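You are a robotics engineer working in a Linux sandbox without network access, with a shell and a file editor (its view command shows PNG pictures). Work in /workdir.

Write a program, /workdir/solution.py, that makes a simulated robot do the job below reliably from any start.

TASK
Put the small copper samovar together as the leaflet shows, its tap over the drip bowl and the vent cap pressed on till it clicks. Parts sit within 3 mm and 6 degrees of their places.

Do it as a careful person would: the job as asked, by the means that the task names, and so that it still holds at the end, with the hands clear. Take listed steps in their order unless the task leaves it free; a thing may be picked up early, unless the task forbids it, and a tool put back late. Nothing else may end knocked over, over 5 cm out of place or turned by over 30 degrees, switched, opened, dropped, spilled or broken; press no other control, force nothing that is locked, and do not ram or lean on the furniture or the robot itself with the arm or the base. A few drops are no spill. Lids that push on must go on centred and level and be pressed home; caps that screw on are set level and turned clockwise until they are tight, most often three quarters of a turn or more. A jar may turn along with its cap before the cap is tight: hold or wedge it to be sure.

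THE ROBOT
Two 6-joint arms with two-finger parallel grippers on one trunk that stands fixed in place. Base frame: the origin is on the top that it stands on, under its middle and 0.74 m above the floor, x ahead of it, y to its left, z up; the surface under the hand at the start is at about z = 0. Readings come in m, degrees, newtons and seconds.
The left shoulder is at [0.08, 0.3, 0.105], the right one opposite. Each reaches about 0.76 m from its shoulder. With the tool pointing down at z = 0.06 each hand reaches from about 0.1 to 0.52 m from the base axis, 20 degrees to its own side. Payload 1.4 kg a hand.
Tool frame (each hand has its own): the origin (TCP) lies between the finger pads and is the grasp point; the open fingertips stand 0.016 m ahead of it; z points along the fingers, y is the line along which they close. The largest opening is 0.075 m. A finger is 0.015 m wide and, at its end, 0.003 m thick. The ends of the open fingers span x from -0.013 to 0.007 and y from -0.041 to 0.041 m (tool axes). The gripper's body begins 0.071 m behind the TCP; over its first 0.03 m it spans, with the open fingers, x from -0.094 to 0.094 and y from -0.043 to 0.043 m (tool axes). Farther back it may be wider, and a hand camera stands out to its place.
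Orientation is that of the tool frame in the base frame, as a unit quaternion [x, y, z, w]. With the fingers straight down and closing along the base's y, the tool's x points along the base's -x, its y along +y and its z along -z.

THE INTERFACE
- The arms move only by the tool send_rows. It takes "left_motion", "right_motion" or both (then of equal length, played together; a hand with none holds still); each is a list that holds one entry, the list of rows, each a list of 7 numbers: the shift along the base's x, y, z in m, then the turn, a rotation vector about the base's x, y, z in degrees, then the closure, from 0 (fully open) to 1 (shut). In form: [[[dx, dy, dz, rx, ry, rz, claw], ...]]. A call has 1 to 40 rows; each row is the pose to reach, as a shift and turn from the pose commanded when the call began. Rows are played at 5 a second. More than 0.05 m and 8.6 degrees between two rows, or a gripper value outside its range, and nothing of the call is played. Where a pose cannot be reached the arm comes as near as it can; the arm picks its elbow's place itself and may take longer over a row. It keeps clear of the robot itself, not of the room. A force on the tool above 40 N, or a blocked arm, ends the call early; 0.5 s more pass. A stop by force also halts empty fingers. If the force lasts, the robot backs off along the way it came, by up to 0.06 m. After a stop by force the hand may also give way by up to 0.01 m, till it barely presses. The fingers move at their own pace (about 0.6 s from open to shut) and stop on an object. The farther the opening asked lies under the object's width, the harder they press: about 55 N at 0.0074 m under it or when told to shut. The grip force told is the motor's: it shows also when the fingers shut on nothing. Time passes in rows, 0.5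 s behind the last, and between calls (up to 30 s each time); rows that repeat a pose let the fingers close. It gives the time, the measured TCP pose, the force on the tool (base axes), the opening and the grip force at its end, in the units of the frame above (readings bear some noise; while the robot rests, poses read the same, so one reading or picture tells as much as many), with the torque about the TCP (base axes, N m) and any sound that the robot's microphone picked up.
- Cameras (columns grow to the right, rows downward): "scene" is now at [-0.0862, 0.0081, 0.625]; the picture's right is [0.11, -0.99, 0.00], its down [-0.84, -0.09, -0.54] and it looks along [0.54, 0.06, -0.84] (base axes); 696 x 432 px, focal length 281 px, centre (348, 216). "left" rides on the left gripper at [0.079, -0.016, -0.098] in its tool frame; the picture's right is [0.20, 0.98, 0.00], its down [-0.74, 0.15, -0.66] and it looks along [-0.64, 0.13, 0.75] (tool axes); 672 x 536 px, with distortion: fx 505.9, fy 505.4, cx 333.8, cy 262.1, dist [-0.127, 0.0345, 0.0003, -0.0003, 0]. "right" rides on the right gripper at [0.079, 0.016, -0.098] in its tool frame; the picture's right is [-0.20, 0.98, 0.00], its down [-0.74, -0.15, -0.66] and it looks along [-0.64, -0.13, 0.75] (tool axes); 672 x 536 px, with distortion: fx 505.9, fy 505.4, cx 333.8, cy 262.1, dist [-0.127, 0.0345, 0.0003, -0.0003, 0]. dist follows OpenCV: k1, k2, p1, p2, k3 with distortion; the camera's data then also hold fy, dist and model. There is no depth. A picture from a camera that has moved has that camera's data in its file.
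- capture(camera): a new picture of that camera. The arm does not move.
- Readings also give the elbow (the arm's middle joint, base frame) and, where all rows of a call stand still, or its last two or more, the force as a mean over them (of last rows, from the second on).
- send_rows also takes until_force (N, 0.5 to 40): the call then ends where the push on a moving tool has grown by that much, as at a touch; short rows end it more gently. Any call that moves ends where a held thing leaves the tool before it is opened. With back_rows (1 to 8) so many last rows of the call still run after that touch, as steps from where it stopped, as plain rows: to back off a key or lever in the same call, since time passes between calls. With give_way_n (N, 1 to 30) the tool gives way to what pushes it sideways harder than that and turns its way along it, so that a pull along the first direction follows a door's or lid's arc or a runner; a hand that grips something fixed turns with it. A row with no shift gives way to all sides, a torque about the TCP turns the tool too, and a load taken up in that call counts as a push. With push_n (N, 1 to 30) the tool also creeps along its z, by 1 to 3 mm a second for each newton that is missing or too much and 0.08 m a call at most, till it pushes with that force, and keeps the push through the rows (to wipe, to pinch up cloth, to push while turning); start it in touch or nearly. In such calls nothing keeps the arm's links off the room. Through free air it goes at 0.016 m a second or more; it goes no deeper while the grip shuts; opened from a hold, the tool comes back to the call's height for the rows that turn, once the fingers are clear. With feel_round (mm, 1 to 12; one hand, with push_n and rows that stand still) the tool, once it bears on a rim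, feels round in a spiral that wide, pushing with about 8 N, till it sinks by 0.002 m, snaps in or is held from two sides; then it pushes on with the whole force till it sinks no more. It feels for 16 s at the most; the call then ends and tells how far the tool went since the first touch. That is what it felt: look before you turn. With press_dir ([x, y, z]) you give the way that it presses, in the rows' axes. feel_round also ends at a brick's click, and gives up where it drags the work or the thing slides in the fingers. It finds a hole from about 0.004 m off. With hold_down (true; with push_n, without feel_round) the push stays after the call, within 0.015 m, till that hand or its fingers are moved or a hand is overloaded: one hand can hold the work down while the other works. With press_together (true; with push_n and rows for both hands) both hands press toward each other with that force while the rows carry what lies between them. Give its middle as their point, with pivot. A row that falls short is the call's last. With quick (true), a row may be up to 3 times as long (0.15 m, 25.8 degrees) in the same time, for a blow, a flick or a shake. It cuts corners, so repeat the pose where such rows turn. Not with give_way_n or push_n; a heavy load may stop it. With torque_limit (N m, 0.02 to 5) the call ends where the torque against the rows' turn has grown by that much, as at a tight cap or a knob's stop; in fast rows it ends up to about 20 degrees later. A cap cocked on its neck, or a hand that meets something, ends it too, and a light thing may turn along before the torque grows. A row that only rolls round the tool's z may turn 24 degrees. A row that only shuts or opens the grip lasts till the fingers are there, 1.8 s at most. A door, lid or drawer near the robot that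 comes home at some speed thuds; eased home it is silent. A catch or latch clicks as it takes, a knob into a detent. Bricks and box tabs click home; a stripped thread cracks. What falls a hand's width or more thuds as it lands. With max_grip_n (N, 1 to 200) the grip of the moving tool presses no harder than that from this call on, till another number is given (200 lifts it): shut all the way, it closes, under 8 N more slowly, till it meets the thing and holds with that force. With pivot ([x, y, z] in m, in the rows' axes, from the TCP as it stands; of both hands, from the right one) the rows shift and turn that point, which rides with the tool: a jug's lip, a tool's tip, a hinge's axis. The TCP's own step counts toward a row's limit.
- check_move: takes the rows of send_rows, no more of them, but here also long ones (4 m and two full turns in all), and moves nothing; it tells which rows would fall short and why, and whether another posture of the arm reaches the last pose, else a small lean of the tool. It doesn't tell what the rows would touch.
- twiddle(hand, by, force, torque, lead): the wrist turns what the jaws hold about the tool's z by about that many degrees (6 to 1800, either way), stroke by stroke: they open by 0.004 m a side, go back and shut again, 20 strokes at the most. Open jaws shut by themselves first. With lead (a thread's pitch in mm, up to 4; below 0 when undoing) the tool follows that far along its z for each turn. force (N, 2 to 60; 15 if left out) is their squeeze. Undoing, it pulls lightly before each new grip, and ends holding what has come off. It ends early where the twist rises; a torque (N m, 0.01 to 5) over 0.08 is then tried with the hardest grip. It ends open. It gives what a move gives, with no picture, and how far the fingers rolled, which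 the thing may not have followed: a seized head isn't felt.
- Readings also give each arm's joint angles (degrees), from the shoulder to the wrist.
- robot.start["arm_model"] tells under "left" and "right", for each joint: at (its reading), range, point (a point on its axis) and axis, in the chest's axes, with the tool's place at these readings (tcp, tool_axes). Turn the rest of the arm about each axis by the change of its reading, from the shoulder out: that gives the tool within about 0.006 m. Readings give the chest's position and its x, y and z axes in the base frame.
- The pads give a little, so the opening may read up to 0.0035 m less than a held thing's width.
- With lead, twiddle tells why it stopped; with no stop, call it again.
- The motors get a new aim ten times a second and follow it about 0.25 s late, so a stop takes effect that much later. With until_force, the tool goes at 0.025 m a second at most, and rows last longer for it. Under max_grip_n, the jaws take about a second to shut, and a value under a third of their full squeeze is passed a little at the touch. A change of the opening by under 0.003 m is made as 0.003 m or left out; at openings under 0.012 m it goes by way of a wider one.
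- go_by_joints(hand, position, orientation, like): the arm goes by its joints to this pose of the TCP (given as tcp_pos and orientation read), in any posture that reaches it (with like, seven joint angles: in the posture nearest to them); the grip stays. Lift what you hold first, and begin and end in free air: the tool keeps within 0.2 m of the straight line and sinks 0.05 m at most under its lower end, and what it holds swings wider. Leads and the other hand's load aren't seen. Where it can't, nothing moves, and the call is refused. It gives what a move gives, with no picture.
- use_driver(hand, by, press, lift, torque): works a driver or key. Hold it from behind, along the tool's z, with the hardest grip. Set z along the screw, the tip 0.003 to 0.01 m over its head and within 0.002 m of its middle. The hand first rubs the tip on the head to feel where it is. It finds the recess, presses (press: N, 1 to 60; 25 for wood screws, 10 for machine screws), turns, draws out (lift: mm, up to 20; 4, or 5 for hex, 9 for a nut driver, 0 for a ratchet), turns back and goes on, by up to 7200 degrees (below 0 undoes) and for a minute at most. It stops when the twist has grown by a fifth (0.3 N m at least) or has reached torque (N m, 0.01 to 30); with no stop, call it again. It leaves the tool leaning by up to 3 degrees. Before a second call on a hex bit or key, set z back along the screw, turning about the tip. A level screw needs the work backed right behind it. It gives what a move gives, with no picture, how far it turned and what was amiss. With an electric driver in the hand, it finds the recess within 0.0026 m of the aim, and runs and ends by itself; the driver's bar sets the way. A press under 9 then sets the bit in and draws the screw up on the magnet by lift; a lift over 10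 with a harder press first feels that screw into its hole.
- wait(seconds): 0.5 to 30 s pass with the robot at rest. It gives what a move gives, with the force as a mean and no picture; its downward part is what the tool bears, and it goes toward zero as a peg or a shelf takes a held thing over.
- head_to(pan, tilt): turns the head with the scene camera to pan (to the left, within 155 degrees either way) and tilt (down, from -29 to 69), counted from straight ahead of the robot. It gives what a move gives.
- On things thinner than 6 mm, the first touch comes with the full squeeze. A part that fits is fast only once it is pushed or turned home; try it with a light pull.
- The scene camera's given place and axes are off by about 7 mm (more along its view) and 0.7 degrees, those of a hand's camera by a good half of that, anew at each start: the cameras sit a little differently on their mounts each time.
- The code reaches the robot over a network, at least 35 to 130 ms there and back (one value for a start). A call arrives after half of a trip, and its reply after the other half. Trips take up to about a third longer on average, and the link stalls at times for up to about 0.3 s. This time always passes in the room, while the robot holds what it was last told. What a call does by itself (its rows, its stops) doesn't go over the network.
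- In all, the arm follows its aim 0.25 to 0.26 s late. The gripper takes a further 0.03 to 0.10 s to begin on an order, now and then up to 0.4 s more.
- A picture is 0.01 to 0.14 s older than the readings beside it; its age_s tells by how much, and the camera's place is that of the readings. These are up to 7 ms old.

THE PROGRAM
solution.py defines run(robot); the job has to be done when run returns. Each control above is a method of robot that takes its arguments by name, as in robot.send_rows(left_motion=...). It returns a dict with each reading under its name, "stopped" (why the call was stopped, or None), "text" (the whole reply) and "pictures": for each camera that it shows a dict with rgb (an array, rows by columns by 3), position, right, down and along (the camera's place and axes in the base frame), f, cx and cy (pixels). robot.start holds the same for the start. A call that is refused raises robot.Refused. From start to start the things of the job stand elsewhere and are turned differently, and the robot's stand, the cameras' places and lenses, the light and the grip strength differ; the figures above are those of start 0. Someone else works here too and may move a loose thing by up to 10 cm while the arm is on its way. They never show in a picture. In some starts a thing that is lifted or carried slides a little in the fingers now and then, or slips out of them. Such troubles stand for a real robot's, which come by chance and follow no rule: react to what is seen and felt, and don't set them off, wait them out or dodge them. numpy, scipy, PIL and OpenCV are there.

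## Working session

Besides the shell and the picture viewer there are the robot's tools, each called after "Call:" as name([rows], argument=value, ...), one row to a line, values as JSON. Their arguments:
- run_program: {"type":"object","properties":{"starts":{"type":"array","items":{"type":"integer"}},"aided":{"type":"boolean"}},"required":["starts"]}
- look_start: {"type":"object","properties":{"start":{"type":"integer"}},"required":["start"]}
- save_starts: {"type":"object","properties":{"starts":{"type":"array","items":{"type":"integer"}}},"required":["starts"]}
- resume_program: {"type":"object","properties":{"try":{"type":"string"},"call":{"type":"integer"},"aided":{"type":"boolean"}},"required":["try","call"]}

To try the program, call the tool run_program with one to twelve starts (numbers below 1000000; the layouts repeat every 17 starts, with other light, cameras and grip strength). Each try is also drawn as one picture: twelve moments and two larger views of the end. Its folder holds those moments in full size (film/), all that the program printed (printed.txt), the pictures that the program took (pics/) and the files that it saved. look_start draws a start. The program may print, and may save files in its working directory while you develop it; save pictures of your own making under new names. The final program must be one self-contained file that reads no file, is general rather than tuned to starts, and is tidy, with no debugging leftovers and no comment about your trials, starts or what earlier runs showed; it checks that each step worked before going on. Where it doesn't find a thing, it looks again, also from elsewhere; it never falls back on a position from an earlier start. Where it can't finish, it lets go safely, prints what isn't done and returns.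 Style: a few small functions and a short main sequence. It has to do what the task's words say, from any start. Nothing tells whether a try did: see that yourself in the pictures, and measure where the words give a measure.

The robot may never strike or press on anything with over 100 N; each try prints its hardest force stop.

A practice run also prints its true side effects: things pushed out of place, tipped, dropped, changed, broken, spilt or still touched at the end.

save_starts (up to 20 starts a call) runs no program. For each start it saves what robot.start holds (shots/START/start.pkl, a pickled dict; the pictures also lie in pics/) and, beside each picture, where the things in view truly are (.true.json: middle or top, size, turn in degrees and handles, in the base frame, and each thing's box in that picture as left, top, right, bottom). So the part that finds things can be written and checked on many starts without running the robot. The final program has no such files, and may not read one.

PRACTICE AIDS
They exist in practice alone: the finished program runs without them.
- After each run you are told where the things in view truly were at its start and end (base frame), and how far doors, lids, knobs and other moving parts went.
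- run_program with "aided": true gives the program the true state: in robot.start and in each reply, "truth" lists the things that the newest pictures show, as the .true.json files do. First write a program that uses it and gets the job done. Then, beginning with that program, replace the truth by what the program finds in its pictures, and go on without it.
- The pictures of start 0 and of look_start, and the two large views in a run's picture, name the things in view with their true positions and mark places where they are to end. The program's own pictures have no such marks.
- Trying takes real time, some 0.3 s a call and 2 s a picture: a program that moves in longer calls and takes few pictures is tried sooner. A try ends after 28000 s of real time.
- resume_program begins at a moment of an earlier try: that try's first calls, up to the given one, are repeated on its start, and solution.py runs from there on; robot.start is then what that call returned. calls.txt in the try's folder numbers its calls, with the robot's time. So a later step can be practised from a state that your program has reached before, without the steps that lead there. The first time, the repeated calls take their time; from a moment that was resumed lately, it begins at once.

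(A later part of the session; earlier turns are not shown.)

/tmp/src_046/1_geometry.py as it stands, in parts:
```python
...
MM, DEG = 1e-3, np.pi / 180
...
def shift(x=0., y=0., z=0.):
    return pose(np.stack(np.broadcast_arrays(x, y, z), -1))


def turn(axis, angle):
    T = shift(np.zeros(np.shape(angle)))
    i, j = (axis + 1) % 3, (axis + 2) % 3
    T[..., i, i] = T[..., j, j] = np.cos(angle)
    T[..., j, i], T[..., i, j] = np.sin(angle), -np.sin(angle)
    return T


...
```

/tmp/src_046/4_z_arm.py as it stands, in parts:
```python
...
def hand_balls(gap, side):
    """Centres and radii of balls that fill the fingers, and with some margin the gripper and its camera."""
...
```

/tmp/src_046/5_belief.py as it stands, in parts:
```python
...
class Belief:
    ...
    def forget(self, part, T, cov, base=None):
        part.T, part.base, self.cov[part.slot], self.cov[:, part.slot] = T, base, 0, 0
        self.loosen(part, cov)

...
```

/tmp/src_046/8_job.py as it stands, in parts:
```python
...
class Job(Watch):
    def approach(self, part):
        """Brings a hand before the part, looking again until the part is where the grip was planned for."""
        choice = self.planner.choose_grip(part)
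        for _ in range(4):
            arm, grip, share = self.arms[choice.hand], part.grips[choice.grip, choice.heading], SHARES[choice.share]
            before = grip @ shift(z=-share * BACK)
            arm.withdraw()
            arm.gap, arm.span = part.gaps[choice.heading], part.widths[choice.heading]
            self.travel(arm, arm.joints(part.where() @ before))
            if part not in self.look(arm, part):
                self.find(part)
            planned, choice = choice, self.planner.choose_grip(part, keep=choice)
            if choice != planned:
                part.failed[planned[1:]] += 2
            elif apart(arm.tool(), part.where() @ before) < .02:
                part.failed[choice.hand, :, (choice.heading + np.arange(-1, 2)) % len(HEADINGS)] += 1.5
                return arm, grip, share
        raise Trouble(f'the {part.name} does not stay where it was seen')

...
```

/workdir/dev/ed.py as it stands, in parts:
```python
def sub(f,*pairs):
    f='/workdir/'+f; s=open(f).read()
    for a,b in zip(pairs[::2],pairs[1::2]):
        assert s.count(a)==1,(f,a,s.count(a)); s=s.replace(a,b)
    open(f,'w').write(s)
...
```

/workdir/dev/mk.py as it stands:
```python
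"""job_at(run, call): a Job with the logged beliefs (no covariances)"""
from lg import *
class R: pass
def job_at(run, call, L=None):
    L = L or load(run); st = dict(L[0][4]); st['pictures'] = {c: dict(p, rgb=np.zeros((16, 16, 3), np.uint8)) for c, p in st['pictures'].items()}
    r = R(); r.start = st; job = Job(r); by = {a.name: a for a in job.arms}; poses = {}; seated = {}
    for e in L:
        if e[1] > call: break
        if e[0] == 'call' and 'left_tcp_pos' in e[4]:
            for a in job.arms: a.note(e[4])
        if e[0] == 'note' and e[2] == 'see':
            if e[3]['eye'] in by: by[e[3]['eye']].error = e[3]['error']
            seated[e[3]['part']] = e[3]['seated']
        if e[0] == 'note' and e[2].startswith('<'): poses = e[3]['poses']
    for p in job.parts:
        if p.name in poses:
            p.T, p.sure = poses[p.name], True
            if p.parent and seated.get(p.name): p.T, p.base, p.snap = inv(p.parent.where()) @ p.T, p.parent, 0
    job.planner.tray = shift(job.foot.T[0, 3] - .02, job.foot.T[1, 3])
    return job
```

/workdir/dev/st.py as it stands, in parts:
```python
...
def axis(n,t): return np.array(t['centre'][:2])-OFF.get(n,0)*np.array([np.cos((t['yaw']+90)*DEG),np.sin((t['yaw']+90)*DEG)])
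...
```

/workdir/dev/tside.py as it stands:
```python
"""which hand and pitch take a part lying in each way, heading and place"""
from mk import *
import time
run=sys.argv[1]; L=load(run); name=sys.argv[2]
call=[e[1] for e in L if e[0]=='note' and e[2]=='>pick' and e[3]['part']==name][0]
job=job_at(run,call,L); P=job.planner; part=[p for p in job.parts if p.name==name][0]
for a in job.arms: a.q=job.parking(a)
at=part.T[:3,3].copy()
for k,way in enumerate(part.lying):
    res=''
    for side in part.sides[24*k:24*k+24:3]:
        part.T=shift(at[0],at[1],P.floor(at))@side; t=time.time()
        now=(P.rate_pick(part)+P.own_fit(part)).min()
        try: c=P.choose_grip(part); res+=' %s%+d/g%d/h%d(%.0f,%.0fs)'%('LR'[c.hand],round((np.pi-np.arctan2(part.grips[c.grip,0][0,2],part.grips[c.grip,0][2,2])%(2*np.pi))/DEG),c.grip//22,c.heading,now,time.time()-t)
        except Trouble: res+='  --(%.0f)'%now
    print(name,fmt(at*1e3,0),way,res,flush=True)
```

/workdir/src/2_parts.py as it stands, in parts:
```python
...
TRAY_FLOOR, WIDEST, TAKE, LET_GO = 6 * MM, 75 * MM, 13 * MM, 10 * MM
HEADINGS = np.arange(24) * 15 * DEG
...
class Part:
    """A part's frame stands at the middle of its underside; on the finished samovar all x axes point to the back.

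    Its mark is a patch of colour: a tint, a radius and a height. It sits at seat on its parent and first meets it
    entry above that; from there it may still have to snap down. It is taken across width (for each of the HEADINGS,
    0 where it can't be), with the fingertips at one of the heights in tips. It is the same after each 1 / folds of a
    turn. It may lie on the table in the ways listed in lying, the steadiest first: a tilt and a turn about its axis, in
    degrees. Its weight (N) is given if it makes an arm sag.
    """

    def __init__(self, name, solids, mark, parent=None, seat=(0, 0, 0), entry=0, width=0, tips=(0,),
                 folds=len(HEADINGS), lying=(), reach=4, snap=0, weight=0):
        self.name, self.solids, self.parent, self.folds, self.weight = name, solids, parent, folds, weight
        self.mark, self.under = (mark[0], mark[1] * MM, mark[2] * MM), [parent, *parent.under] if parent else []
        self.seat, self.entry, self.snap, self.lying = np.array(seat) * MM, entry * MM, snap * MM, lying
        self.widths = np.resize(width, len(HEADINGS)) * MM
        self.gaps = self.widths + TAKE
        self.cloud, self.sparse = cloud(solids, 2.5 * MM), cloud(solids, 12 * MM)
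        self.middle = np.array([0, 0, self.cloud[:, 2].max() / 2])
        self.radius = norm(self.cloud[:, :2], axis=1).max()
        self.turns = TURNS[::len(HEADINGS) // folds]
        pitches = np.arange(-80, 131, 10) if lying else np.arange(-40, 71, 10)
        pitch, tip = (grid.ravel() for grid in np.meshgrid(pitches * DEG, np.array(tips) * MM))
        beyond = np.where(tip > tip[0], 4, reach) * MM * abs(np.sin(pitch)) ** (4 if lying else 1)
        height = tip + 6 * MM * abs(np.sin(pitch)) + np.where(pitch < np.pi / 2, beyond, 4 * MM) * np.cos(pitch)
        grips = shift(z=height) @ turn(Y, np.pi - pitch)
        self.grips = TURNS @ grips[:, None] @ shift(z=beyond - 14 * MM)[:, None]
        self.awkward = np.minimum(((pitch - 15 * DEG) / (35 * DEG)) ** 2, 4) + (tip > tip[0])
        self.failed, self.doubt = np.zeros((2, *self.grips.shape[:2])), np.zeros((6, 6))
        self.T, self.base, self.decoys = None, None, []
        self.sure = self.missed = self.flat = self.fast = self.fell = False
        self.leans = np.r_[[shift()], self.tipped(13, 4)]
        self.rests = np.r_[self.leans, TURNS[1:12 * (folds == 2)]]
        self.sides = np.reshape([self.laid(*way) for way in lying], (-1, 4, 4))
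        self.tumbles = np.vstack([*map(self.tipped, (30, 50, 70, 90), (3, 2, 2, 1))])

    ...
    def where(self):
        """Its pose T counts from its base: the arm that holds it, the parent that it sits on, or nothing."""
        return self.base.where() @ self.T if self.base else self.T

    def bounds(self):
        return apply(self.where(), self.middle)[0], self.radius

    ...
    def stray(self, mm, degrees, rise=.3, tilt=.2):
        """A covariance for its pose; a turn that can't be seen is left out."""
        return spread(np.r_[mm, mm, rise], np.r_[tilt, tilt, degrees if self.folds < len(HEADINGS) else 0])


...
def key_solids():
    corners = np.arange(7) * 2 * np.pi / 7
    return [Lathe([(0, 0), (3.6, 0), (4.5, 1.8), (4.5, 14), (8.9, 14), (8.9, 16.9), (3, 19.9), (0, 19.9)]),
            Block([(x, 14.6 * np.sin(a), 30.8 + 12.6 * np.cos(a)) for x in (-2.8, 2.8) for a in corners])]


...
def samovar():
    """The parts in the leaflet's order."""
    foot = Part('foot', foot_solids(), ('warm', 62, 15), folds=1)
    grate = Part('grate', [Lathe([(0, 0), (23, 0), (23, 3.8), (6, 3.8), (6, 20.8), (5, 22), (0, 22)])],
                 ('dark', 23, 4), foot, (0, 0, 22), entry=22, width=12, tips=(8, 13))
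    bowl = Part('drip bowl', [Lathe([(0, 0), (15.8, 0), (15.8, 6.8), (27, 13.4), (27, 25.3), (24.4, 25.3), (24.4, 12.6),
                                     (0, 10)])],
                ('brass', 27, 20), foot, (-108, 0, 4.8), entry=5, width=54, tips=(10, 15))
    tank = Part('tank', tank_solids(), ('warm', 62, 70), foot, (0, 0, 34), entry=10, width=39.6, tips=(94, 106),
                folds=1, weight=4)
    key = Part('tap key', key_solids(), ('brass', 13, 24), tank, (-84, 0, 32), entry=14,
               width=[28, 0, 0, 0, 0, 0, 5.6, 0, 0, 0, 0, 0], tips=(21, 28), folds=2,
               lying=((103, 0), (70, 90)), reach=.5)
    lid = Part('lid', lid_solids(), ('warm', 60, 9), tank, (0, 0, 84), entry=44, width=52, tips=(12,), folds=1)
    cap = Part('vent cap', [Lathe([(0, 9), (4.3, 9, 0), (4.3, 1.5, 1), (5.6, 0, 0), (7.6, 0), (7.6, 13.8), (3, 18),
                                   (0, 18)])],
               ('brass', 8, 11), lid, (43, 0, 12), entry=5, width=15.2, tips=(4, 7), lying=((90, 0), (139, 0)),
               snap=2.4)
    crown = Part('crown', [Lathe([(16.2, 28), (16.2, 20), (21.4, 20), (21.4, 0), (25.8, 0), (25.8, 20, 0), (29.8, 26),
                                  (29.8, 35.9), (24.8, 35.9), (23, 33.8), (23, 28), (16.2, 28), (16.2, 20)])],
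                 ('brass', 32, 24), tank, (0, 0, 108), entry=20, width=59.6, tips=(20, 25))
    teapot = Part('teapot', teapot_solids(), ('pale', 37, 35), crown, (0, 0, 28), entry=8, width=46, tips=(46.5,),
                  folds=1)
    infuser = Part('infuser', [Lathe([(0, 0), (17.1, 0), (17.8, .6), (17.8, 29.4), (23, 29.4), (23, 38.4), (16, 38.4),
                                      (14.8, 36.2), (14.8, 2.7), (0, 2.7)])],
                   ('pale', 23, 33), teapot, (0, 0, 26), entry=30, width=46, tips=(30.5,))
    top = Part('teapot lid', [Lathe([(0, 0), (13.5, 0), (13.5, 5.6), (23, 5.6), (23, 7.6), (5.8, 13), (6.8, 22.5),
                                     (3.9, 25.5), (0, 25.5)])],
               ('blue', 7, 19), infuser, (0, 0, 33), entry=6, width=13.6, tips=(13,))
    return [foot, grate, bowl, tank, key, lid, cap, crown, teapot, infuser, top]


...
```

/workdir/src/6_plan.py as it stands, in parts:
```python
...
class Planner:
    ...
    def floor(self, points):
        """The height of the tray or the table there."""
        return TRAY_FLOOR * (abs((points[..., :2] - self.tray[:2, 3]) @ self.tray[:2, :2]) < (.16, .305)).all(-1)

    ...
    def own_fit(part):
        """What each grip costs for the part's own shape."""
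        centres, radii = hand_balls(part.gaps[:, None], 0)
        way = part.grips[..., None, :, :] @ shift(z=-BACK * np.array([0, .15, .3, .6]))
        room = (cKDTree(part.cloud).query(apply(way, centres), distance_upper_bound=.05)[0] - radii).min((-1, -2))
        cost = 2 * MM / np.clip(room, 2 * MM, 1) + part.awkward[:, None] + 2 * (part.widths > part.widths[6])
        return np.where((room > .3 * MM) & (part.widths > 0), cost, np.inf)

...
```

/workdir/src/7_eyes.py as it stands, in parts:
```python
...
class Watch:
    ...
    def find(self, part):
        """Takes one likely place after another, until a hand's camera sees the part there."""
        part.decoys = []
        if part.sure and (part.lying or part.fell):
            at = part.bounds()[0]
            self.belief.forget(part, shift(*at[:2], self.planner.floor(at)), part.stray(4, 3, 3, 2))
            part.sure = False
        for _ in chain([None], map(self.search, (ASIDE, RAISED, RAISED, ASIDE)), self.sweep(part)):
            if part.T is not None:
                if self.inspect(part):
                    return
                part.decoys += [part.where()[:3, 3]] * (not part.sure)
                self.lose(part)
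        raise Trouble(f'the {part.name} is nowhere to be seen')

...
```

```bash
cd /workdir/dev && export OMP_NUM_THREADS=1 && python3 - <<'E'
from ed import *
sub('src/7_eyes.py',
"""            at = part.bounds()[0]
            self.belief.forget(part, shift(*at[:2], self.planner.floor(at)), part.stray(4, 3, 3, 2))
""","""            at = part.bounds()[0] - part.middle
            self.belief.forget(part, shift(*at[:2], max(at[2], self.planner.floor(at))), part.stray(4, 3, 3, 2))
""")
E
timeout 500 python3 slips.py; grep -l "left the tool" ../runs/*/printed.txt | wc -l; cd .. && ./build.sh tail x_drop && awk 'length>120{print FILENAME": "FNR}' src/*.py
```

```text
s/021_start35 655 crown row 5  of 5 from None stop [405 220 57] found ('[403 214 6]', 'd 6', 'tilt 0') None
s/021_start35 671 crown row 6  of 12 from [405 214 60] stop [410 126 202] found ('[414 151 6]', 'd 25', 'tilt 0') thud
s/025_start41 83 drip bowl row 5  of 6 from None stop [393 366 53] found ('[388 362 -1]', 'd 6', 'tilt 0') None
s/026_start66 252 lid row 5  of 5 from None stop [340 -101 53] found ('[343 -104 6]', 'd 4', 'tilt 0') None
040_start1024 79 grate row 5  of 5 from None stop [316 135 57] found ('[320 135 5]', 'd 3', 'tilt 0') None
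040_start1025 295 teapot row 5  of 5 from None stop [357 -270 58] found ('[362 -269 6]', 'd 6', 'tilt 0') None
041_start1024 63 grate row 5  of 5 from None stop [320 135 58] found ('[326 131 5]', 'd 7', 'tilt 0') None
041_start1024 300 teapot row 5  of 20 from [276 -219 31] stop [315 -217 73] found ('[298 -216 7]', 'd 18', 'tilt 1') None
041_start1024 343 infuser row 5  of 5 from None stop [462 141 60] found ('[461 142 6]', 'd 2', 'tilt 0') None
041_start1028 198 lid row 12 of 14 from [459 -128 55] stop [457 -398 61] found ('[467 -369 -2]', 'd 31', 'tilt 0') None
041_start1031 156 tank row 5  of 5 from None stop [160 20 58] found ('[158 22 0]', 'd 3', 'tilt 0') None
041_start1034 231 lid row 4  of 17 from [454 -47 56] stop [479 -88 161] found ('[476 -54 7]', 'd 34', 'tilt 1') None
042_start2007 69 grate row 5  of 5 from None stop [271 155 58] found ('[273 154 6]', 'd 2', 'tilt 0') None
042_start2007 238 grate row 5  of 5 from None stop [274 151 59] found ('[274 153 5]', 'd 1', 'tilt 0') None
042_start2009 145 tank row 5  of 5 from None stop [476 102 63] found ('[473 96 6]', 'd 7', 'tilt 0') None
042_start2009 222 lid row 5  of 5 from None stop [481 -327 57] found ('[483 -327 6]', 'd 2', 'tilt 0') None
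042_start2011 107 drip bowl row 5  of 5 from None stop [269 297 58] found ('[273 293 6]', 'd 6', 'tilt 0') None
045_start3008 216 vent cap row 5  of 5 from None stop [576 -69 60] found ('[579 -58 9]', 'd 12', 'tilt 91') None
046_start2022 65 grate row 5  of 5 from None stop [163 62 58] found ('[167 55 -1]', 'd 8', 'tilt 0') None
18
```

Call:
run_program(starts=[2040,2042,2044,2047,2049,2052], aided=true)

```text
start 2040: the program ran to its end; ended at 2697 s after 1101 calls; force stops 0; side effects: none; picture: runs/047_start2040/film.png
truly, at the start (base frame, m): iron grate middle [0.125, 0.156, 0.012], turned -170.0 degrees; brass drip bowl middle [0.17, 0.35, 0.013], turned -144.0 degrees; copper samovar tank middle [0.471, 0.3, 0.07], turned 165.0 degrees; brass tap key middle [0.551, -0.093, 0.022], turned -71.0 degrees; copper samovar lid middle [0.46, -0.03, 0.02], turned -90.0 degrees; brass crown middle [0.508, -0.168, 0.024], turned -12.0 degrees; small white teapot middle [0.449, -0.284, 0.028], turned 157.0 degrees; steel tea infuser middle [0.314, 0.384, 0.026], turned -93.0 degrees; small teapot lid middle [0.149, 0.01, 0.013], turned -65.0 degrees; brass vent cap middle [0.185, 0.246, 0.009], turned -155.0 degrees; samovar foot middle [0.36, 0.11, 0.028], turned -90.0 degrees; green tray middle [0.38, 0.11, 0.01], turned -90.0 degrees; samovar leaflet middle [0.705, 0.136, 0.193], turned -90.0 degrees
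truly, at the end (base frame, m): brass drip bowl middle [0.292, 0.111, 0.024], turned 111.0 degrees; copper samovar tank middle [0.373, 0.11, 0.104], turned -90.0 degrees; brass tap key middle [0.316, 0.11, 0.094], turned -93.0 degrees; copper samovar lid middle [0.399, 0.11, 0.138], turned -90.0 degrees; brass crown middle [0.399, 0.111, 0.166], turned 11.0 degrees; small white teapot middle [0.4, 0.111, 0.204], turned -90.0 degrees; steel tea infuser middle [0.419, 0.363, 0.026], turned -76.0 degrees; small teapot lid middle [0.149, 0.01, 0.013], turned -65.0 degrees
553 Trying again: the infuser is not where it was.
684 Trying again: the infuser is nowhere to be seen.
780 Trying again: the fingers missed the infuser.
789 Trying again: the fingers missed the infuser.
1035 Trying again: the infuser does not stay where it was seen.
Traceback (most recent call last):
  File "solution.py", line 1771, in run
    try: _run(Spy(robot))
         ~~~~^^^^^^^^^^^^
  File "solution.py", line 1689, in run
    job.put_on(job.undone()[0])
    ~~~~~~~~~~^^^^^^^^^^^^^^^^^
  File "solution.py", line 1643, in put_on
    self.move(part, until=lambda: part.done)
    ~~~~~~~~~^^^^^^^^^^^^^^^^^^^^^^^^^^^^^^^
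  File "solution.py", line 1799, in move
    try: _move(self, part, until)
         ~~~~~^^^^^^^^^^^^^^^^^^^
  File "solution.py", line 1633, in move
    self.pick(part)
    ~~~~~~~~~^^^^^^
  File "solution.py", line 1755, in new
    r = old(self, *a, **k)
  File "solution.py", line 1445, in pick
    arm, grip, share = self.approach(part)
                       ~~~~~~~~~~~~~^^^^^^
  File "solution.py", line 1435, in approach
    self.find(part)
    ~~~~~~~~~^^^^^^
  File "solution.py", line 1755, in new
    r = old(self, *a, **k)
  File "solution.py", line 1369, in find
    for _ in chain([None], map(self.search, (ASIDE, RAISED, RAISED, ASIDE)), self.sweep(part)):
             ~~~~~^^^^^^^^^^^^^^^^^^^^^^^^^^^^^^^^^^^^^^^^^^^^^^^^^^^^^^^^^^^^^^^^^^^^^^^^^^^^
  File "solution.py", line 1359, in sweep
    self.look(arm)
    ~~~~~~~~~^^^^^
  File "solution.py", line 1268, in look
    arm.picture()
    ~~~~~~~~~~~^^
  File "solution.py", line 718, in picture
    self.view = View(self.robot.capture(camera=self.name)['pictures'][self.name])
                     ~~~~~~~~~~~~~~~~~~^^^^^^^^^^^^^^^^^^
  File "solution.py", line 1724, in call
    s.keep(name, kw, r); return r
    ~~~~~~^^^^^^^^^^^^^
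  File "solution.py", line 1795, in keep
    if CALLS[0] > 1100: raise RuntimeError('enough')
                        ^^^^^^^^^^^^^^^^^^^^^^^^^^^^
RuntimeError: enough
1101 calls 1101 cpu 630 clock 2697.2

start 2042: the program ran to its end; ended at 2736 s after 1101 calls; force stops 0; side effects: none; picture: runs/047_start2042/film.png
truly, at the start (base frame, m): iron grate middle [0.141, 0.206, 0.012], turned -90.0 degrees; brass drip bowl middle [0.219, 0.082, 0.019], turned 6.0 degrees; copper samovar tank middle [0.407, 0.228, 0.07], turned -106.0 degrees; brass tap key middle [0.183, -0.154, 0.028], turned 112.0 degrees; copper samovar lid middle [0.42, -0.248, 0.02], turned 0.0 degrees; brass crown middle [0.38, -0.428, 0.018], turned 153.0 degrees; small white teapot middle [0.261, -0.297, 0.034], turned 2.0 degrees; steel tea infuser middle [0.062, 0.11, 0.02], turned -31.0 degrees; small teapot lid middle [0.058, -0.15, 0.013], turned 34.0 degrees; brass vent cap middle [0.263, -0.193, 0.015], turned -155.0 degrees; samovar foot middle [0.31, -0.04, 0.028], turned -90.0 degrees; green tray middle [0.33, -0.04, 0.01], turned -90.0 degrees; samovar leaflet middle [0.651, -0.053, 0.193], turned -89.0 degrees
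truly, at the end (base frame, m): 
499 Trying again: no grip reaches the infuser.
499 Trying again: no grip reaches the infuser.
514 Trying again: the left arm finds no free way.
641 Trying again: the infuser is nowhere to be seen.
929 Trying again: the infuser is nowhere to be seen.
1079 Trying again: the infuser is nowhere to be seen.
Traceback (most recent call last):
  File "solution.py", line 1771, in run
    try: _run(Spy(robot))
         ~~~~^^^^^^^^^^^^
  File "solution.py", line 1689, in run
    job.put_on(job.undone()[0])
    ~~~~~~~~~~^^^^^^^^^^^^^^^^^
  File "solution.py", line 1643, in put_on
    self.move(part, until=lambda: part.done)
    ~~~~~~~~~^^^^^^^^^^^^^^^^^^^^^^^^^^^^^^^
  File "solution.py", line 1799, in move
    try: _move(self, part, until)
         ~~~~~^^^^^^^^^^^^^^^^^^^
  File "solution.py", line 1626, in move
    (self.inspect if part.base else self.find)(part)
    ~~~~~~~~~~~~~~~~~~~~~~~~~~~~~~~~~~~~~~~~~~^^^^^^
  File "solution.py", line 1755, in new
    r = old(self, *a, **k)
  File "solution.py", line 1371, in find
    if self.inspect(part):
       ~~~~~~~~~~~~^^^^^^
  File "solution.py", line 1755, in new
    r = old(self, *a, **k)
  File "solution.py", line 1310, in inspect
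    for arm in self.visit(*part.bounds(), 2):
               ~~~~~~~~~~^^^^^^^^^^^^^^^^^^^
  File "solution.py", line 1302, in visit
    self.park(but=arm)
    ~~~~~~~~~^^^^^^^^^
  File "solution.py", line 1203, in park
    self.go(arm, self.parking(arm, posture))
    ~~~~~~~^^^^^^^^^^^^^^^^^^^^^^^^^^^^^^^^^
  File "solution.py", line 1198, in go
    arm.swing(*self.planner.route(arm, q))
    ~~~~~~~~~^^^^^^^^^^^^^^^^^^^^^^^^^^^^^
  File "solution.py", line 1791, in swing
    _swing(self, *postures)
    ~~~~~~^^^^^^^^^^^^^^^^^
  File "solution.py", line 763, in swing
    self.play(poses, rest=2)
    ~~~~~~~~~^^^^^^^^^^^^^^^
  File "solution.py", line 1765, in play
    try: _play(self, poses, *a, **k)
         ~~~~~^^^^^^^^^^^^^^^^^^^^^^
  File "solution.py", line 741, in play
    self.note(self.robot.send_rows(**{self.name + '_motion': [rows.tolist()]}, **options))
              ~~~~~~~~~~~~~~~~~~~~^^^^^^^^^^^^^^^^^^^^^^^^^^^^^^^^^^^^^^^^^^^^^^^^^^^^^^^
  File "solution.py", line 1724, in call
    s.keep(name, kw, r); return r
    ~~~~~~^^^^^^^^^^^^^
  File "solution.py", line 1795, in keep
    if CALLS[0] > 1100: raise RuntimeError('enough')
                        ^^^^^^^^^^^^^^^^^^^^^^^^^^^^
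RuntimeError: enough
1101 calls 1101 cpu 548 clock 2735.6

start 2044: the program ran to its end; ended at 731 s after 409 calls; force stops 0; side effects: none; picture: runs/047_start2044/film.png
truly, at the start (base frame, m): iron grate middle [0.317, 0.134, 0.018], turned 70.0 degrees; brass drip bowl middle [0.146, 0.153, 0.013], turned 130.0 degrees; copper samovar tank middle [0.401, 0.285, 0.07], turned -92.0 degrees; brass tap key middle [0.57, -0.192, 0.022], turned 177.0 degrees; copper samovar lid middle [0.46, -0.13, 0.02], turned -90.0 degrees; brass crown middle [0.433, -0.257, 0.024], turned -16.0 degrees; small white teapot middle [0.272, -0.222, 0.034], turned -1.0 degrees; steel tea infuser middle [0.458, 0.139, 0.026], turned 107.0 degrees; small teapot lid middle [0.374, -0.341, 0.013], turned 94.0 degrees; brass vent cap middle [0.178, -0.166, 0.009], turned -125.0 degrees; samovar foot middle [0.36, 0.01, 0.028], turned -90.0 degrees; green tray middle [0.38, 0.01, 0.01], turned -90.0 degrees; samovar leaflet middle [0.706, -0.003, 0.193], turned -91.0 degrees
truly, at the end (base frame, m): brass drip bowl middle [0.291, 0.01, 0.024], turned 101.0 degrees; copper samovar tank middle [0.374, 0.01, 0.104], turned -90.0 degrees; brass tap key middle [0.317, 0.01, 0.094], turned -89.0 degrees; copper samovar lid middle [0.399, 0.01, 0.138], turned -90.0 degrees; brass crown middle [0.401, 0.01, 0.166], turned 8.0 degrees; small white teapot middle [0.4, 0.008, 0.204], turned -91.0 degrees; steel tea infuser middle [0.475, 0.134, 0.027], turned 81.0 degrees; small teapot lid middle [0.374, -0.341, 0.013], turned 94.0 degrees; brass vent cap middle [0.442, 0.01, 0.143], turned -141.0 degrees
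402 Trying again: no grip reaches the infuser.
402 Trying again: no grip reaches the infuser.
404 Trying again: no grip reaches the infuser.
404 Trying again: no grip reaches the infuser.
404 Trying again: no grip reaches the infuser.
404 Trying again: no grip reaches the infuser.
406 Trying again: no grip reaches the infuser.
406 Trying again: no grip reaches the infuser.
406 Trying again: no grip reaches the infuser.
406 Trying again: no grip reaches the infuser.
408 Trying again: no grip reaches the infuser.
408 Stopped: the infuser could not be put in its place.
409 Not in place: infuser, teapot lid.
409 calls 409 cpu 193 clock 730.5

start 2047: the program ran to its end; ended at 718 s after 353 calls; force stops 0; side effects: none; picture: runs/047_start2047/film.png
truly, at the start (base frame, m): iron grate middle [0.296, 0.222, 0.018], turned -84.0 degrees; brass drip bowl middle [0.39, 0.363, 0.013], turned 59.0 degrees; copper samovar tank middle [0.453, 0.186, 0.07], turned 168.0 degrees; brass tap key middle [0.562, -0.228, 0.022], turned 29.0 degrees; copper samovar lid middle [0.46, -0.13, 0.02], turned -90.0 degrees; brass crown middle [0.527, -0.331, 0.018], turned -171.0 degrees; small white teapot middle [0.157, -0.188, 0.028], turned 7.0 degrees; steel tea infuser middle [0.196, 0.048, 0.02], turned -101.0 degrees; small teapot lid middle [0.325, -0.23, 0.019], turned 37.0 degrees; brass vent cap middle [0.383, -0.365, 0.009], turned -86.0 degrees; samovar foot middle [0.36, 0.01, 0.028], turned -90.0 degrees; green tray middle [0.38, 0.01, 0.01], turned -90.0 degrees; samovar leaflet middle [0.7, 0.009, 0.193], turned -88.0 degrees
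truly, at the end (base frame, m): brass drip bowl middle [0.291, 0.01, 0.024], turned -3.0 degrees; copper samovar tank middle [0.374, 0.009, 0.104], turned -89.0 degrees; brass tap key middle [0.316, 0.009, 0.094], turned 90.0 degrees; copper samovar lid middle [0.399, 0.01, 0.138], turned -90.0 degrees; brass crown middle [0.554, -0.241, 0.04], turned -98.0 degrees; small white teapot middle [0.157, -0.188, 0.028], turned 7.0 degrees; steel tea infuser middle [0.196, 0.048, 0.02], turned -101.0 degrees; small teapot lid middle [0.325, -0.23, 0.019], turned 37.0 degrees
320 Trying again: no grip reaches the crown.
329 Trying again: no grip reaches the crown.
329 Trying again: no grip reaches the crown.
329 Trying again: no grip reaches the crown.
329 Trying again: no grip reaches the crown.
338 Trying again: no grip reaches the crown.
338 Trying again: no grip reaches the crown.
338 Trying again: no grip reaches the crown.
338 Trying again: no grip reaches the crown.
340 Trying again: no grip reaches the crown.
340 Trying again: no grip reaches the crown.
340 Trying again: no grip reaches the crown.
340 Trying again: no grip reaches the crown.
342 Trying again: no grip reaches the crown.
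342 Trying again: no grip reaches the crown.
342 Trying again: no grip reaches the crown.
342 Trying again: no grip reaches the crown.
350 Trying again: no grip reaches the crown.
350 Trying again: no grip reaches the crown.
350 Trying again: no grip reaches the crown.
350 Trying again: no grip reaches the crown.
352 Trying again: no grip reaches the crown.
352 Stopped: the crown could not be put in its place.
353 Not in place: crown, teapot, infuser, teapot lid.
353 calls 353 cpu 185 clock 718.2

start 2049: the program ran to its end; ended at 2723 s after 1101 calls; force stops 0; side effects: none; picture: runs/047_start2049/film.png
truly, at the start (base frame, m): iron grate middle [0.292, 0.153, 0.018], turned -77.0 degrees; brass drip bowl middle [0.229, 0.356, 0.013], turned 31.0 degrees; copper samovar tank middle [0.462, 0.27, 0.07], turned -63.0 degrees; brass tap key middle [0.517, -0.023, 0.028], turned -168.0 degrees; copper samovar lid middle [0.46, -0.13, 0.02], turned -90.0 degrees; brass crown middle [0.325, -0.371, 0.018], turned -21.0 degrees; small white teapot middle [0.345, -0.205, 0.034], turned -90.0 degrees; steel tea infuser middle [0.168, 0.099, 0.02], turned 39.0 degrees; small teapot lid middle [0.144, -0.191, 0.013], turned 22.0 degrees; brass vent cap middle [0.502, -0.228, 0.015], turned -92.0 degrees; samovar foot middle [0.36, 0.01, 0.028], turned -90.0 degrees; green tray middle [0.38, 0.01, 0.01], turned -90.0 degrees; samovar leaflet middle [0.696, -0.002, 0.193], turned -93.0 degrees
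truly, at the end (base frame, m): 
nfuser.
1020 Trying again: no grip reaches the infuser.
Traceback (most recent call last):
  File "solution.py", line 1799, in move
    try: _move(self, part, until)
         ~~~~~^^^^^^^^^^^^^^^^^^^
  File "solution.py", line 1637, in move
    raise Trouble(f'the {part.name} could not be put in its place')
<run_path>.Trouble: the infuser could not be put in its place

During handling of the above exception, another exception occurred:

Traceback (most recent call last):
  File "solution.py", line 1771, in run
    try: _run(Spy(robot))
         ~~~~^^^^^^^^^^^^
  File "solution.py", line 1689, in run
    job.put_on(job.undone()[0])
    ~~~~~~~~~~^^^^^^^^^^^^^^^^^
  File "solution.py", line 1643, in put_on
    self.move(part, until=lambda: part.done)
    ~~~~~~~~~^^^^^^^^^^^^^^^^^^^^^^^^^^^^^^^
  File "solution.py", line 1802, in move
    WANT[part.name] = 0; _move(self, part, until)
                         ~~~~~^^^^^^^^^^^^^^^^^^^
  File "solution.py", line 1626, in move
    (self.inspect if part.base else self.find)(part)
    ~~~~~~~~~~~~~~~~~~~~~~~~~~~~~~~~~~~~~~~~~~^^^^^^
  File "solution.py", line 1755, in new
    r = old(self, *a, **k)
  File "solution.py", line 1371, in find
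    if self.inspect(part):
       ~~~~~~~~~~~~^^^^^^
  File "solution.py", line 1755, in new
    r = old(self, *a, **k)
  File "solution.py", line 1310, in inspect
    for arm in self.visit(*part.bounds(), 2):
               ~~~~~~~~~~^^^^^^^^^^^^^^^^^^^
  File "solution.py", line 1305, in visit
    self.go(arm, q)
    ~~~~~~~^^^^^^^^
  File "solution.py", line 1198, in go
    arm.swing(*self.planner.route(arm, q))
    ~~~~~~~~~^^^^^^^^^^^^^^^^^^^^^^^^^^^^^
  File "solution.py", line 1791, in swing
    _swing(self, *postures)
    ~~~~~~^^^^^^^^^^^^^^^^^
  File "solution.py", line 763, in swing
    self.play(poses, rest=2)
    ~~~~~~~~~^^^^^^^^^^^^^^^
  File "solution.py", line 1765, in play
    try: _play(self, poses, *a, **k)
         ~~~~~^^^^^^^^^^^^^^^^^^^^^^
  File "solution.py", line 741, in play
    self.note(self.robot.send_rows(**{self.name + '_motion': [rows.tolist()]}, **options))
              ~~~~~~~~~~~~~~~~~~~~^^^^^^^^^^^^^^^^^^^^^^^^^^^^^^^^^^^^^^^^^^^^^^^^^^^^^^^
  File "solution.py", line 1724, in call
    s.keep(name, kw, r); return r
    ~~~~~~^^^^^^^^^^^^^
  File "solution.py", line 1795, in keep
    if CALLS[0] > 1100: raise RuntimeError('enough')
                        ^^^^^^^^^^^^^^^^^^^^^^^^^^^^
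RuntimeError: enough
1101 calls 1101 cpu 588 clock 2722.7

start 2052: the program ran to its end; ended at 1194 s after 592 calls; force stops 0; side effects: none; picture: runs/047_start2052/film.png
truly, at the start (base frame, m): iron grate middle [0.191, 0.02, 0.012], turned 142.0 degrees; brass drip bowl middle [0.26, 0.293, 0.019], turned 180.0 degrees; copper samovar tank middle [0.429, 0.3, 0.07], turned -90.0 degrees; brass tap key middle [0.158, 0.162, 0.022], turned 18.0 degrees; copper samovar lid middle [0.46, -0.03, 0.02], turned -90.0 degrees; brass crown middle [0.47, -0.15, 0.024], turned -90.0 degrees; small white teapot middle [0.345, -0.105, 0.034], turned -90.0 degrees; steel tea infuser middle [0.152, 0.286, 0.02], turned 109.0 degrees; small teapot lid middle [0.431, -0.271, 0.013], turned 111.0 degrees; brass vent cap middle [0.194, 0.21, 0.009], turned 133.0 degrees; samovar foot middle [0.36, 0.11, 0.028], turned -90.0 degrees; green tray middle [0.38, 0.11, 0.01], turned -90.0 degrees; samovar leaflet middle [0.693, 0.134, 0.193], turned -93.0 degrees
truly, at the end (base frame, m): brass drip bowl middle [0.291, 0.11, 0.024], turned 133.0 degrees; copper samovar tank middle [0.374, 0.109, 0.104], turned -89.0 degrees; brass tap key middle [0.316, 0.108, 0.094], turned 91.0 degrees; copper samovar lid middle [0.4, 0.111, 0.138], turned -90.0 degrees; brass crown middle [0.4, 0.11, 0.166], turned -74.0 degrees; small white teapot middle [0.399, 0.11, 0.204], turned -89.0 degrees; steel tea infuser middle [0.4, 0.11, 0.222], turned 131.0 degrees; small teapot lid middle [0.4, 0.109, 0.248], turned 171.0 degrees
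592 The samovar is put together.
592 calls 592 cpu 361 clock 1194.3
```

```bash
cd /workdir/dev && export OMP_NUM_THREADS=1 && timeout 500 python3 drops.py 047; cat ov.py
```

```text
047_start2040 1101
   182 lid [489 -29 85] -> ('[487 -28 24]', 4) seen (5, 4) took 13 
   299 crown [508 -163 53] -> ('[507 -167 24]', 0) seen (5, 0) took 14 
   315 crown [508 -165 57] -> ('[512 -166 24]', 0) seen (5, 0) took 14 
   365 teapot [462 -217 74] -> ('[438 -253 33]', 57) seen (5, 57) took 14 
   381 teapot [449 -230 57] -> ('[461 -231 34]', 54) seen (8, 54) took 18 
   439 infuser [341 363 98] -> ('[419 363 26]', 180) seen (15, 14) took [] {'the  is not where it w': 1, 'the  is nowhere to be ': 1, 'the fingers missed the': 2, 'the  does not stay whe': 1, 'calls 1101 cpu 630 clo': 1}
047_start2042 1101
   172 lid [415 -250 58] -> ('[419 -247 20]', 0) seen (5, 0) took 13 
   270 crown [401 -393 77] -> ('[440 -405 18]', 0) seen (5, 0) took 12 
   285 crown [457 -318 93] -> ('[461 -315 24]', 0) seen (5, 0) took 14 
   331 teapot [294 -327 67] -> ('[298 -319 38]', 11) seen (5, 11) took 12 
   345 teapot [294 -327 56] -> ('[298 -319 38]', 11) seen (5, 11) took 14 
   394 infuser [110 115 99] -> [] seen (105, 91) took [] {'no grip reaches the .': 2, 'the left arm finds no ': 1, 'the  is nowhere to be ': 3, 'calls 1101 cpu 548 clo': 1}
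047_start2044 409
   182 lid [481 -132 93] -> ('[482 -135 20]', 1) seen (5, 1) took 13 
   276 crown [435 -252 57] -> ('[438 -255 24]', 0) seen (5, 0) took 12 
   291 crown [453 -220 82] -> ('[456 -221 24]', 0) seen (5, 0) took 13 
   334 teapot [304 -225 61] -> ('[303 -230 34]', 0) seen (5, 0) took 17 
   353 teapot [300 -230 58] -> ('[300 -232 34]', 0) seen (5, 0) took 12 
   397 infuser [445 147 96] -> ('[475 134 27]', 80) seen (5, 85) took [] {'no grip reaches the .': 11, 'Stopped: the  could no': 1, 'Not in place: , teapot': 1, 'calls 409 cpu 193 cloc': 1}
047_start2047 353
   167 lid [463 -133 52] -> ('[461 -129 20]', 0) seen (5, 0) took 14 
   262 crown [533 -289 76] -> ('[542 -291 28]', 26) seen (5, 26) took 14 
   278 crown [538 -292 61] -> ('[554 -241 40]', 75) seen (42, 34) took [] {'no grip reaches the .': 22, 'Stopped: the  could no': 1, 'Not in place: , teapot': 1, 'calls 353 cpu 185 cloc': 1}
047_start2049 1101
   207 lid [496 -146 75] -> ('[489 -142 24]', 4) seen (5, 5) took 12 
   299 crown [351 -357 79] -> ('[365 -361 18]', 0) seen (5, 0) took 12 
   314 crown [408 -313 96] -> ('[443 -334 29]', 82) seen (15, 82) took 25 
   370 teapot [348 -209 58] -> ('[345 -205 34]', 0) seen (5, 0) took 12 
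   385 teapot [363 -187 89] -> ('[360 -185 34]', 0) seen (5, 0) took 13 
   425 infuser [173 100 61] -> ('[135 203 21]', 80) seen (21, 79) took 31 
   458 infuser [135 182 39] -> ('[150 250 20]', 180) seen (8, 70) took [] {'no grip reaches the .': 13, 'the  is nowhere to be ': 2, 'the left arm finds no ': 1, 'the right arm fell sho': 1, 'calls 1101 cpu 588 clo': 1}
047_start2052 592
   185 lid [526 -47 94] -> ('[516 -42 25]', 6) seen (5, 6) took 17 
   278 crown [477 -154 57] -> ('[472 -151 24]', 0) seen (5, 0) took 12 
   293 crown [484 -97 93] -> ('[482 -96 24]', 0) seen (5, 0) took 15 
   339 teapot [357 -89 77] -> ('[352 -86 34]', 0) seen (5, 0) took 13 
   354 teapot [359 -91 56] -> ('[354 -88 34]', 0) seen (5, 0) took 14 
   405 infuser [163 290 58] -> ('[182 309 21]', 80) seen (5, 71) took 20 
   428 infuser [223 283 63] -> ('[310 335 27]', 80) seen (19, 81) took 28 
   497 teapot lid [440 -273 59] -> ('[435 -271 13]', 0) seen (5, 1) took 14 
   513 teapot lid [442 -276 59] -> ('[438 -272 13]', 0) seen (5, 1) took 12 
   527 teapot lid [447 -276 56] -> ('[449 -272 13]', 0) seen (5, 1) took 14 
"""ov.py run out calls(comma) [crop part] : overlays"""
from lg import *
L = load(sys.argv[1]); calls = [int(c) for c in sys.argv[3].split(',')]; crop = sys.argv[4] if len(sys.argv) > 4 else None
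ims = []
for c, eye, p, notes in pictures(L):
    if c in calls:
        im = overlay(p, notes, 4 if crop else (2 if len(calls) == 1 else 1), crop)
        if crop and im.shape[0] != 480: im = cv2.resize(im, (480, 480), interpolation=cv2.INTER_AREA)
        if eye != 'scene': im = im[::-1, ::-1].copy()
        cv2.putText(im, '%d %s' % (c, eye), (5, 20), 0, .6, (255, 255, 0), 2); ims.append(im)
cols = min(len(ims), 3 if crop else 2); h, w = max(i.shape[0] for i in ims), max(i.shape[1] for i in ims)
out = np.zeros((-(-len(ims) // cols) * h, cols * w, 3), np.uint8)
for k, im in enumerate(ims): out[k // cols * h:k // cols * h + im.shape[0], k % cols * w:k % cols * w + im.shape[1]] = im
cv2.imwrite(sys.argv[2], out)
```

```bash
cd /workdir/dev && export OMP_NUM_THREADS=1 && python3 - <<'E'
from ed import *
sub('src/2_parts.py',
"""    entry above that; from there it may still have to snap down. It is taken across width (for each of the HEADINGS,
    0 where it can't be), with the fingertips at one of the heights in tips. It is the same after each 1 / folds of a
    turn. It may lie on the table in the ways listed in lying, the steadiest first: a tilt and a turn about its axis, in
    degrees. Its weight (N) is given if it makes an arm sag.
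""","""    entry above that; from there it may still have to snap down. Its holds, the best first, give for a height of the
    fingertips its width there (for each of the HEADINGS, 0 where it can't be taken); from the side, the tips reach past
    its axis. It is the same after each 1 / folds of a turn. Lying lists how else it may rest, the likeliest way first,
    as a tilt and a turn about its axis in degrees. Its weight (N) is given if it makes an arm sag.
""",
"entry=0, width=0, tips=(0,),\n                 folds=len(HEADINGS), lying=(), reach=4, snap=0, weight=0):",
"entry=0, holds=((0, 0),), reach=4,\n                 folds=len(HEADINGS), lying=(), snap=0, weight=0):",
"""        self.widths = np.resize(width, len(HEADINGS)) * MM
        self.gaps = self.widths + TAKE
""","",
"""np.meshgrid(pitches * DEG, np.array(tips) * MM))
        beyond = np.where(tip > tip[0], 4, reach) * MM""","""np.meshgrid(pitches * DEG, [tip * MM for tip, _ in holds]))
        self.widths = np.repeat([np.resize(width, len(HEADINGS)) for _, width in holds], len(pitches), 0) * MM
        self.gaps = self.widths + TAKE
        beyond = reach * MM""",
"(tip > tip[0])\n","(tip != tip[0])\n",
"width=12, tips=(8, 13))","holds=((8, 12), (13, 12)))",
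"width=54, tips=(10, 15))","holds=((10, 54), (15, 54)))",
"""entry=10, width=39.6, tips=(94, 106),
                folds=1, weight=4)""","""entry=10,
                holds=((94, 39.6), (106, 39.6)), folds=1, weight=4)""",
"""    key = Part('tap key', key_solids(), ('brass', 13, 24), tank, (-84, 0, 32), entry=14,
               width=[28, 0, 0, 0, 0, 0, 5.6, 0, 0, 0, 0, 0], tips=(21, 28), folds=2,
               lying=((103, 0), (70, 90)), reach=.5)
""","""    blade = [28, 0, 0, 0, 0, 0, 5.6, 0, 0, 0, 0, 0]
    key = Part('tap key', key_solids(), ('brass', 13, 24), tank, (-84, 0, 32), entry=14,
               holds=((21, blade), (28, blade)), reach=.5, folds=2, lying=((103, 0), (70, 90)))
""",
"width=52, tips=(12,), folds=1","holds=((12, 52),), folds=1",
"""entry=5, width=15.2, tips=(4, 7), lying=((90, 0), (139, 0)),
               snap=2.4)""","""entry=5, holds=((4, 15.2), (7, 15.2)), lying=((90, 0), (139, 0)),
               snap=2.4)""",
"width=59.6, tips=(20, 25))","holds=((20, 59.6), (25, 59.6)))",
"""entry=8, width=46, tips=(46.5,),
                  folds=1)""","""entry=8, holds=((46.5, 46),), folds=1)""",
"entry=30, width=46, tips=(30.5,))","entry=30, holds=((30.5, 46), (10, 35.6)),\n                   lying=((80, 0), (180, 0)))",
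"width=13.6, tips=(13,))","holds=((13, 13.6),))")
sub('src/6_plan.py',"hand_balls(part.gaps[:, None], 0)","hand_balls(part.gaps[..., None], 0)","(part.widths > part.widths[6])","(part.widths > part.widths[:, [6]])")
sub('src/8_job.py',"part.gaps[choice.heading], part.widths[choice.heading]","part.gaps[choice[2:]], part.widths[choice[2:]]")
E
awk 'length>120{print FILENAME": "FNR}' ../src/*.py; python3 lg.py 047_start2042 see 394 530 | grep -v "see . \(foot\|tank\|lid\|crown\|teapot\|tap\|vent\|drip\|grate\)" | cut -c1-170 | head -70
```

```text
394 drop {'part': 'infuser', 'at': array([[ 9.88902077e-01,  1.48466408e-01, -5.51427993e-03,
         1.09637477e-01],
       [-1.48568399e-01,  9.88301888e-01, -3.44500998e-02,
         1.15169630e-01],
       [ 3.35090694e-04,  3.48870230e-02,  9.99391206e-01,
         9.92796383e-02],
       [ 0.00000000e+00,  0.00000000e+00,  0.00000000e+00,
         1.00000000e+00]])}
395 SOUND ['heard: thud']
396 print {'text': 'Trying again: dropped infuser.'}
397 >find infuser
397 >inspect infuser
399  see r infuser  FAIL 0.13/0.45 inn [6.3 26.4 2.7] [-14 7 -0] MAKEOUT e-t [-2.4 0.5 -98.8] tilt 0/2
401  see r infuser  FAIL 0.11/0.39 inn [46.7 -13.5 2.8] [-11 7 -0] MAKEOUT e-t [-2.4 0.5 -98.8] tilt 0/2
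406  see l infuser  FAIL 0.05/0.47 inn [11.0 10.0 1.3] [0 13 -0] MAKEOUT e-t [-2.4 0.5 -98.8] tilt 0/2
409  see l infuser  FAIL 0.08/0.38 inn [-10.4 -12.2 5.8] [-11 -6 -0] MAKEOUT e-t [-2.4 0.5 -98.8] tilt 0/2
409 >search None
412 facing {'margin': 13.3, 'yaw': 0}
412 facing {'margin': 3.3, 'yaw': 0}
412 facing {'margin': 1.3, 'yaw': 0}
412 facing {'margin': 5.8, 'yaw': 0}
412 >inspect infuser
415  see r infuser  FAIL 0.26/0.28 inn [4.8 5.3 1.3] [-4 -1 -0] MAKEOUT e-t [-0.3 116.8 -100.2] tilt 0/2
417  see r infuser  FAIL 0.25/0.38 inn [1.3 0.0 -4.5] [0 -14 0] MAKEOUT e-t [-0.3 116.8 -100.2] tilt 0/2
417 >search None
422 facing {'margin': 16.1, 'yaw': 0}
422 facing {'margin': 3.5, 'yaw': 0}
422 facing {'margin': 2.4, 'yaw': 0}
422 facing {'margin': 5.2, 'yaw': 0}
422 >inspect infuser
425  see r infuser  FAIL 0.06/0.10 inn [2.2 -1.9 1.0] [0 13 0] MAKEOUT e-t [-107.7 -247.3 -98.4] tilt 0/2
428  see r infuser  FAIL 0.06/0.30 inn [9.7 -7.0 0.3] [0 -13 0] MAKEOUT e-t [-107.7 -247.3 -98.4] tilt 0/2
433  see l infuser  FAIL 0.06/0.20 inn [10.9 -0.3 0.5] [10 5 0] MAKEOUT e-t [-107.7 -247.3 -98.4] tilt 0/2
435  see l infuser  FAIL 0.04/0.23 inn [8.9 -11.9 0.8] [0 -13 0] MAKEOUT e-t [-107.7 -247.3 -98.4] tilt 0/2
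435 >search None
439 facing {'margin': 16.2, 'yaw': 0}
439 facing {'margin': 2.9, 'yaw': 0}
439 facing {'margin': 2.4, 'yaw': -2}
439 facing {'margin': 4.9, 'yaw': 0}
439 >inspect infuser
442  see r infuser  FAIL 0.11/0.40 inn [15.2 19.0 3.0] [-15 -7 0] MAKEOUT e-t [-112.4 -203.7 -99.1] tilt 0/2
445  see r infuser  FAIL 0.07/0.36 inn [3.0 4.1 0.5] [0 -0 -0] MAKEOUT e-t [-112.4 -203.7 -99.1] tilt 0/2
450  see l infuser  FAIL 0.10/0.47 inn [-3.0 -0.0 0.0] [-1 11 -0] MAKEOUT e-t [-112.4 -203.7 -99.1] tilt 0/2
453  see l infuser  FAIL 0.06/0.18 inn [1.4 15.1 0.1] [-1 0 -0] MAKEOUT e-t [-112.4 -203.7 -99.1] tilt 0/2
453 >search None
457 facing {'margin': 15.9, 'yaw': 0}
457 facing {'margin': 3.1, 'yaw': 0}
457 facing {'margin': 2.5, 'yaw': 0}
457 facing {'margin': 6.8, 'yaw': 0}
457 >inspect infuser
460  see r infuser  FAIL 0.13/0.20 inn [-5.2 11.7 4.9] [-14 -8 0] MAKEOUT e-t [-58.8 -213.2 -99.1] tilt 0/2
463  see r infuser  FAIL 0.05/0.48 inn [1.2 -9.5 0.7] [12 6 0] MAKEOUT e-t [-58.8 -213.2 -99.1] tilt 0/2
468  see l infuser  FAIL 0.23/0.20 inn [6.9 -6.6 -1.2] [-3 11 -0] MAKEOUT e-t [-58.8 -213.2 -99.1] tilt 0/2
471  see l infuser  FAIL 0.05/0.13 inn [0.1 -5.6 0.5] [0 -13 -0] MAKEOUT e-t [-58.8 -213.2 -99.1] tilt 0/2
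479 >inspect infuser
481  see l infuser  FAIL 0.09/0.20 inn [0.0 -12.3 0.9] [0 -12 -0] MAKEOUT e-t [33.1 -217.7 -99.0] tilt 0/2
483  see l infuser  FAIL 0.24/0.32 inn [-32.4 -2.2 5.2] [-10 -6 -0] MAKEOUT e-t [33.1 -217.7 -99.0] tilt 0/2
488  see r infuser  FAIL 0.11/0.40 inn [17.5 16.4 2.9] [-1 12 0] MAKEOUT e-t [33.1 -217.7 -99.0] tilt 0/2
490  see r infuser  FAIL 0.12/0.39 inn [-4.6 13.4 1.5] [1 -1 0] MAKEOUT e-t [33.1 -217.7 -99.0] tilt 0/2
497 >inspect infuser
499  see r infuser  ok 0.21/0.51 inn [-2.0 -0.1 0.3] [-1 0 0] MAKEOUT e-t [-1.3 133.4 -94.0] tilt 91/2
499  see r infuser  ok 0.53/0.52 inn [1.5 -1.7 0.0] [0 0 -0]  e-t [-1.4 131.8 -92.5] tilt 91/2
499 >pick infuser
499 print {'text': 'Trying again: no grip reaches the infuser.'}
499 >pick infuser
499 print {'text': 'Trying again: no grip reaches the infuser.'}
499 >find infuser
499 >inspect infuser
501  see r infuser  FAIL 0.18/0.21 inn [12.2 -2.1 -5.4] [-2 -1 -0] MAKEOUT e-t [-1.4 131.8 -92.5] tilt 0/2
504  see r infuser  FAIL 0.24/0.35 inn [13.9 -0.8 -4.2] [12 -7 -0] MAKEOUT e-t [-1.4 131.8 -92.5] tilt 0/2
```

```bash
cd /workdir/dev && export OMP_NUM_THREADS=1 && (timeout 570 python3 tside.py 047_start2044 infuser > /tmp/a.txt &  timeout 570 python3 tside.py 047_start2049 infuser > /tmp/b.txt; wait); cat /tmp/a.txt /tmp/b.txt
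```

```text
infuser [455 143 6] (80, 0)  L+80/g0/h22(5,2s) L+60/g0/h22(3,2s) L+40/g0/h0(2,4s) L-60/g0/h13(2,4s) L-60/g0/h14(3,6s)  --(inf) L+120/g0/h0(5,40s) L+100/g0/h23(5,3s)
infuser [455 143 6] (180, 0)   --(inf)  --(inf)  --(inf)  --(inf)  --(inf)  --(inf)  --(inf)  --(inf)
infuser [172 97 0] (80, 0)  L+60/g0/h23(3,2s) L+50/g0/h0(2,2s) R+90/g0/h23(3,2s) R+60/g0/h22(3,2s) L+50/g0/h1(2,3s) L+60/g0/h0(3,3s) L+60/g0/h1(2,2s) R+60/g0/h2(3,3s)
infuser [172 97 0] (180, 0)   --(inf)  --(inf)  --(inf)  --(inf)  --(inf)  --(inf)  --(inf)  --(inf)
```

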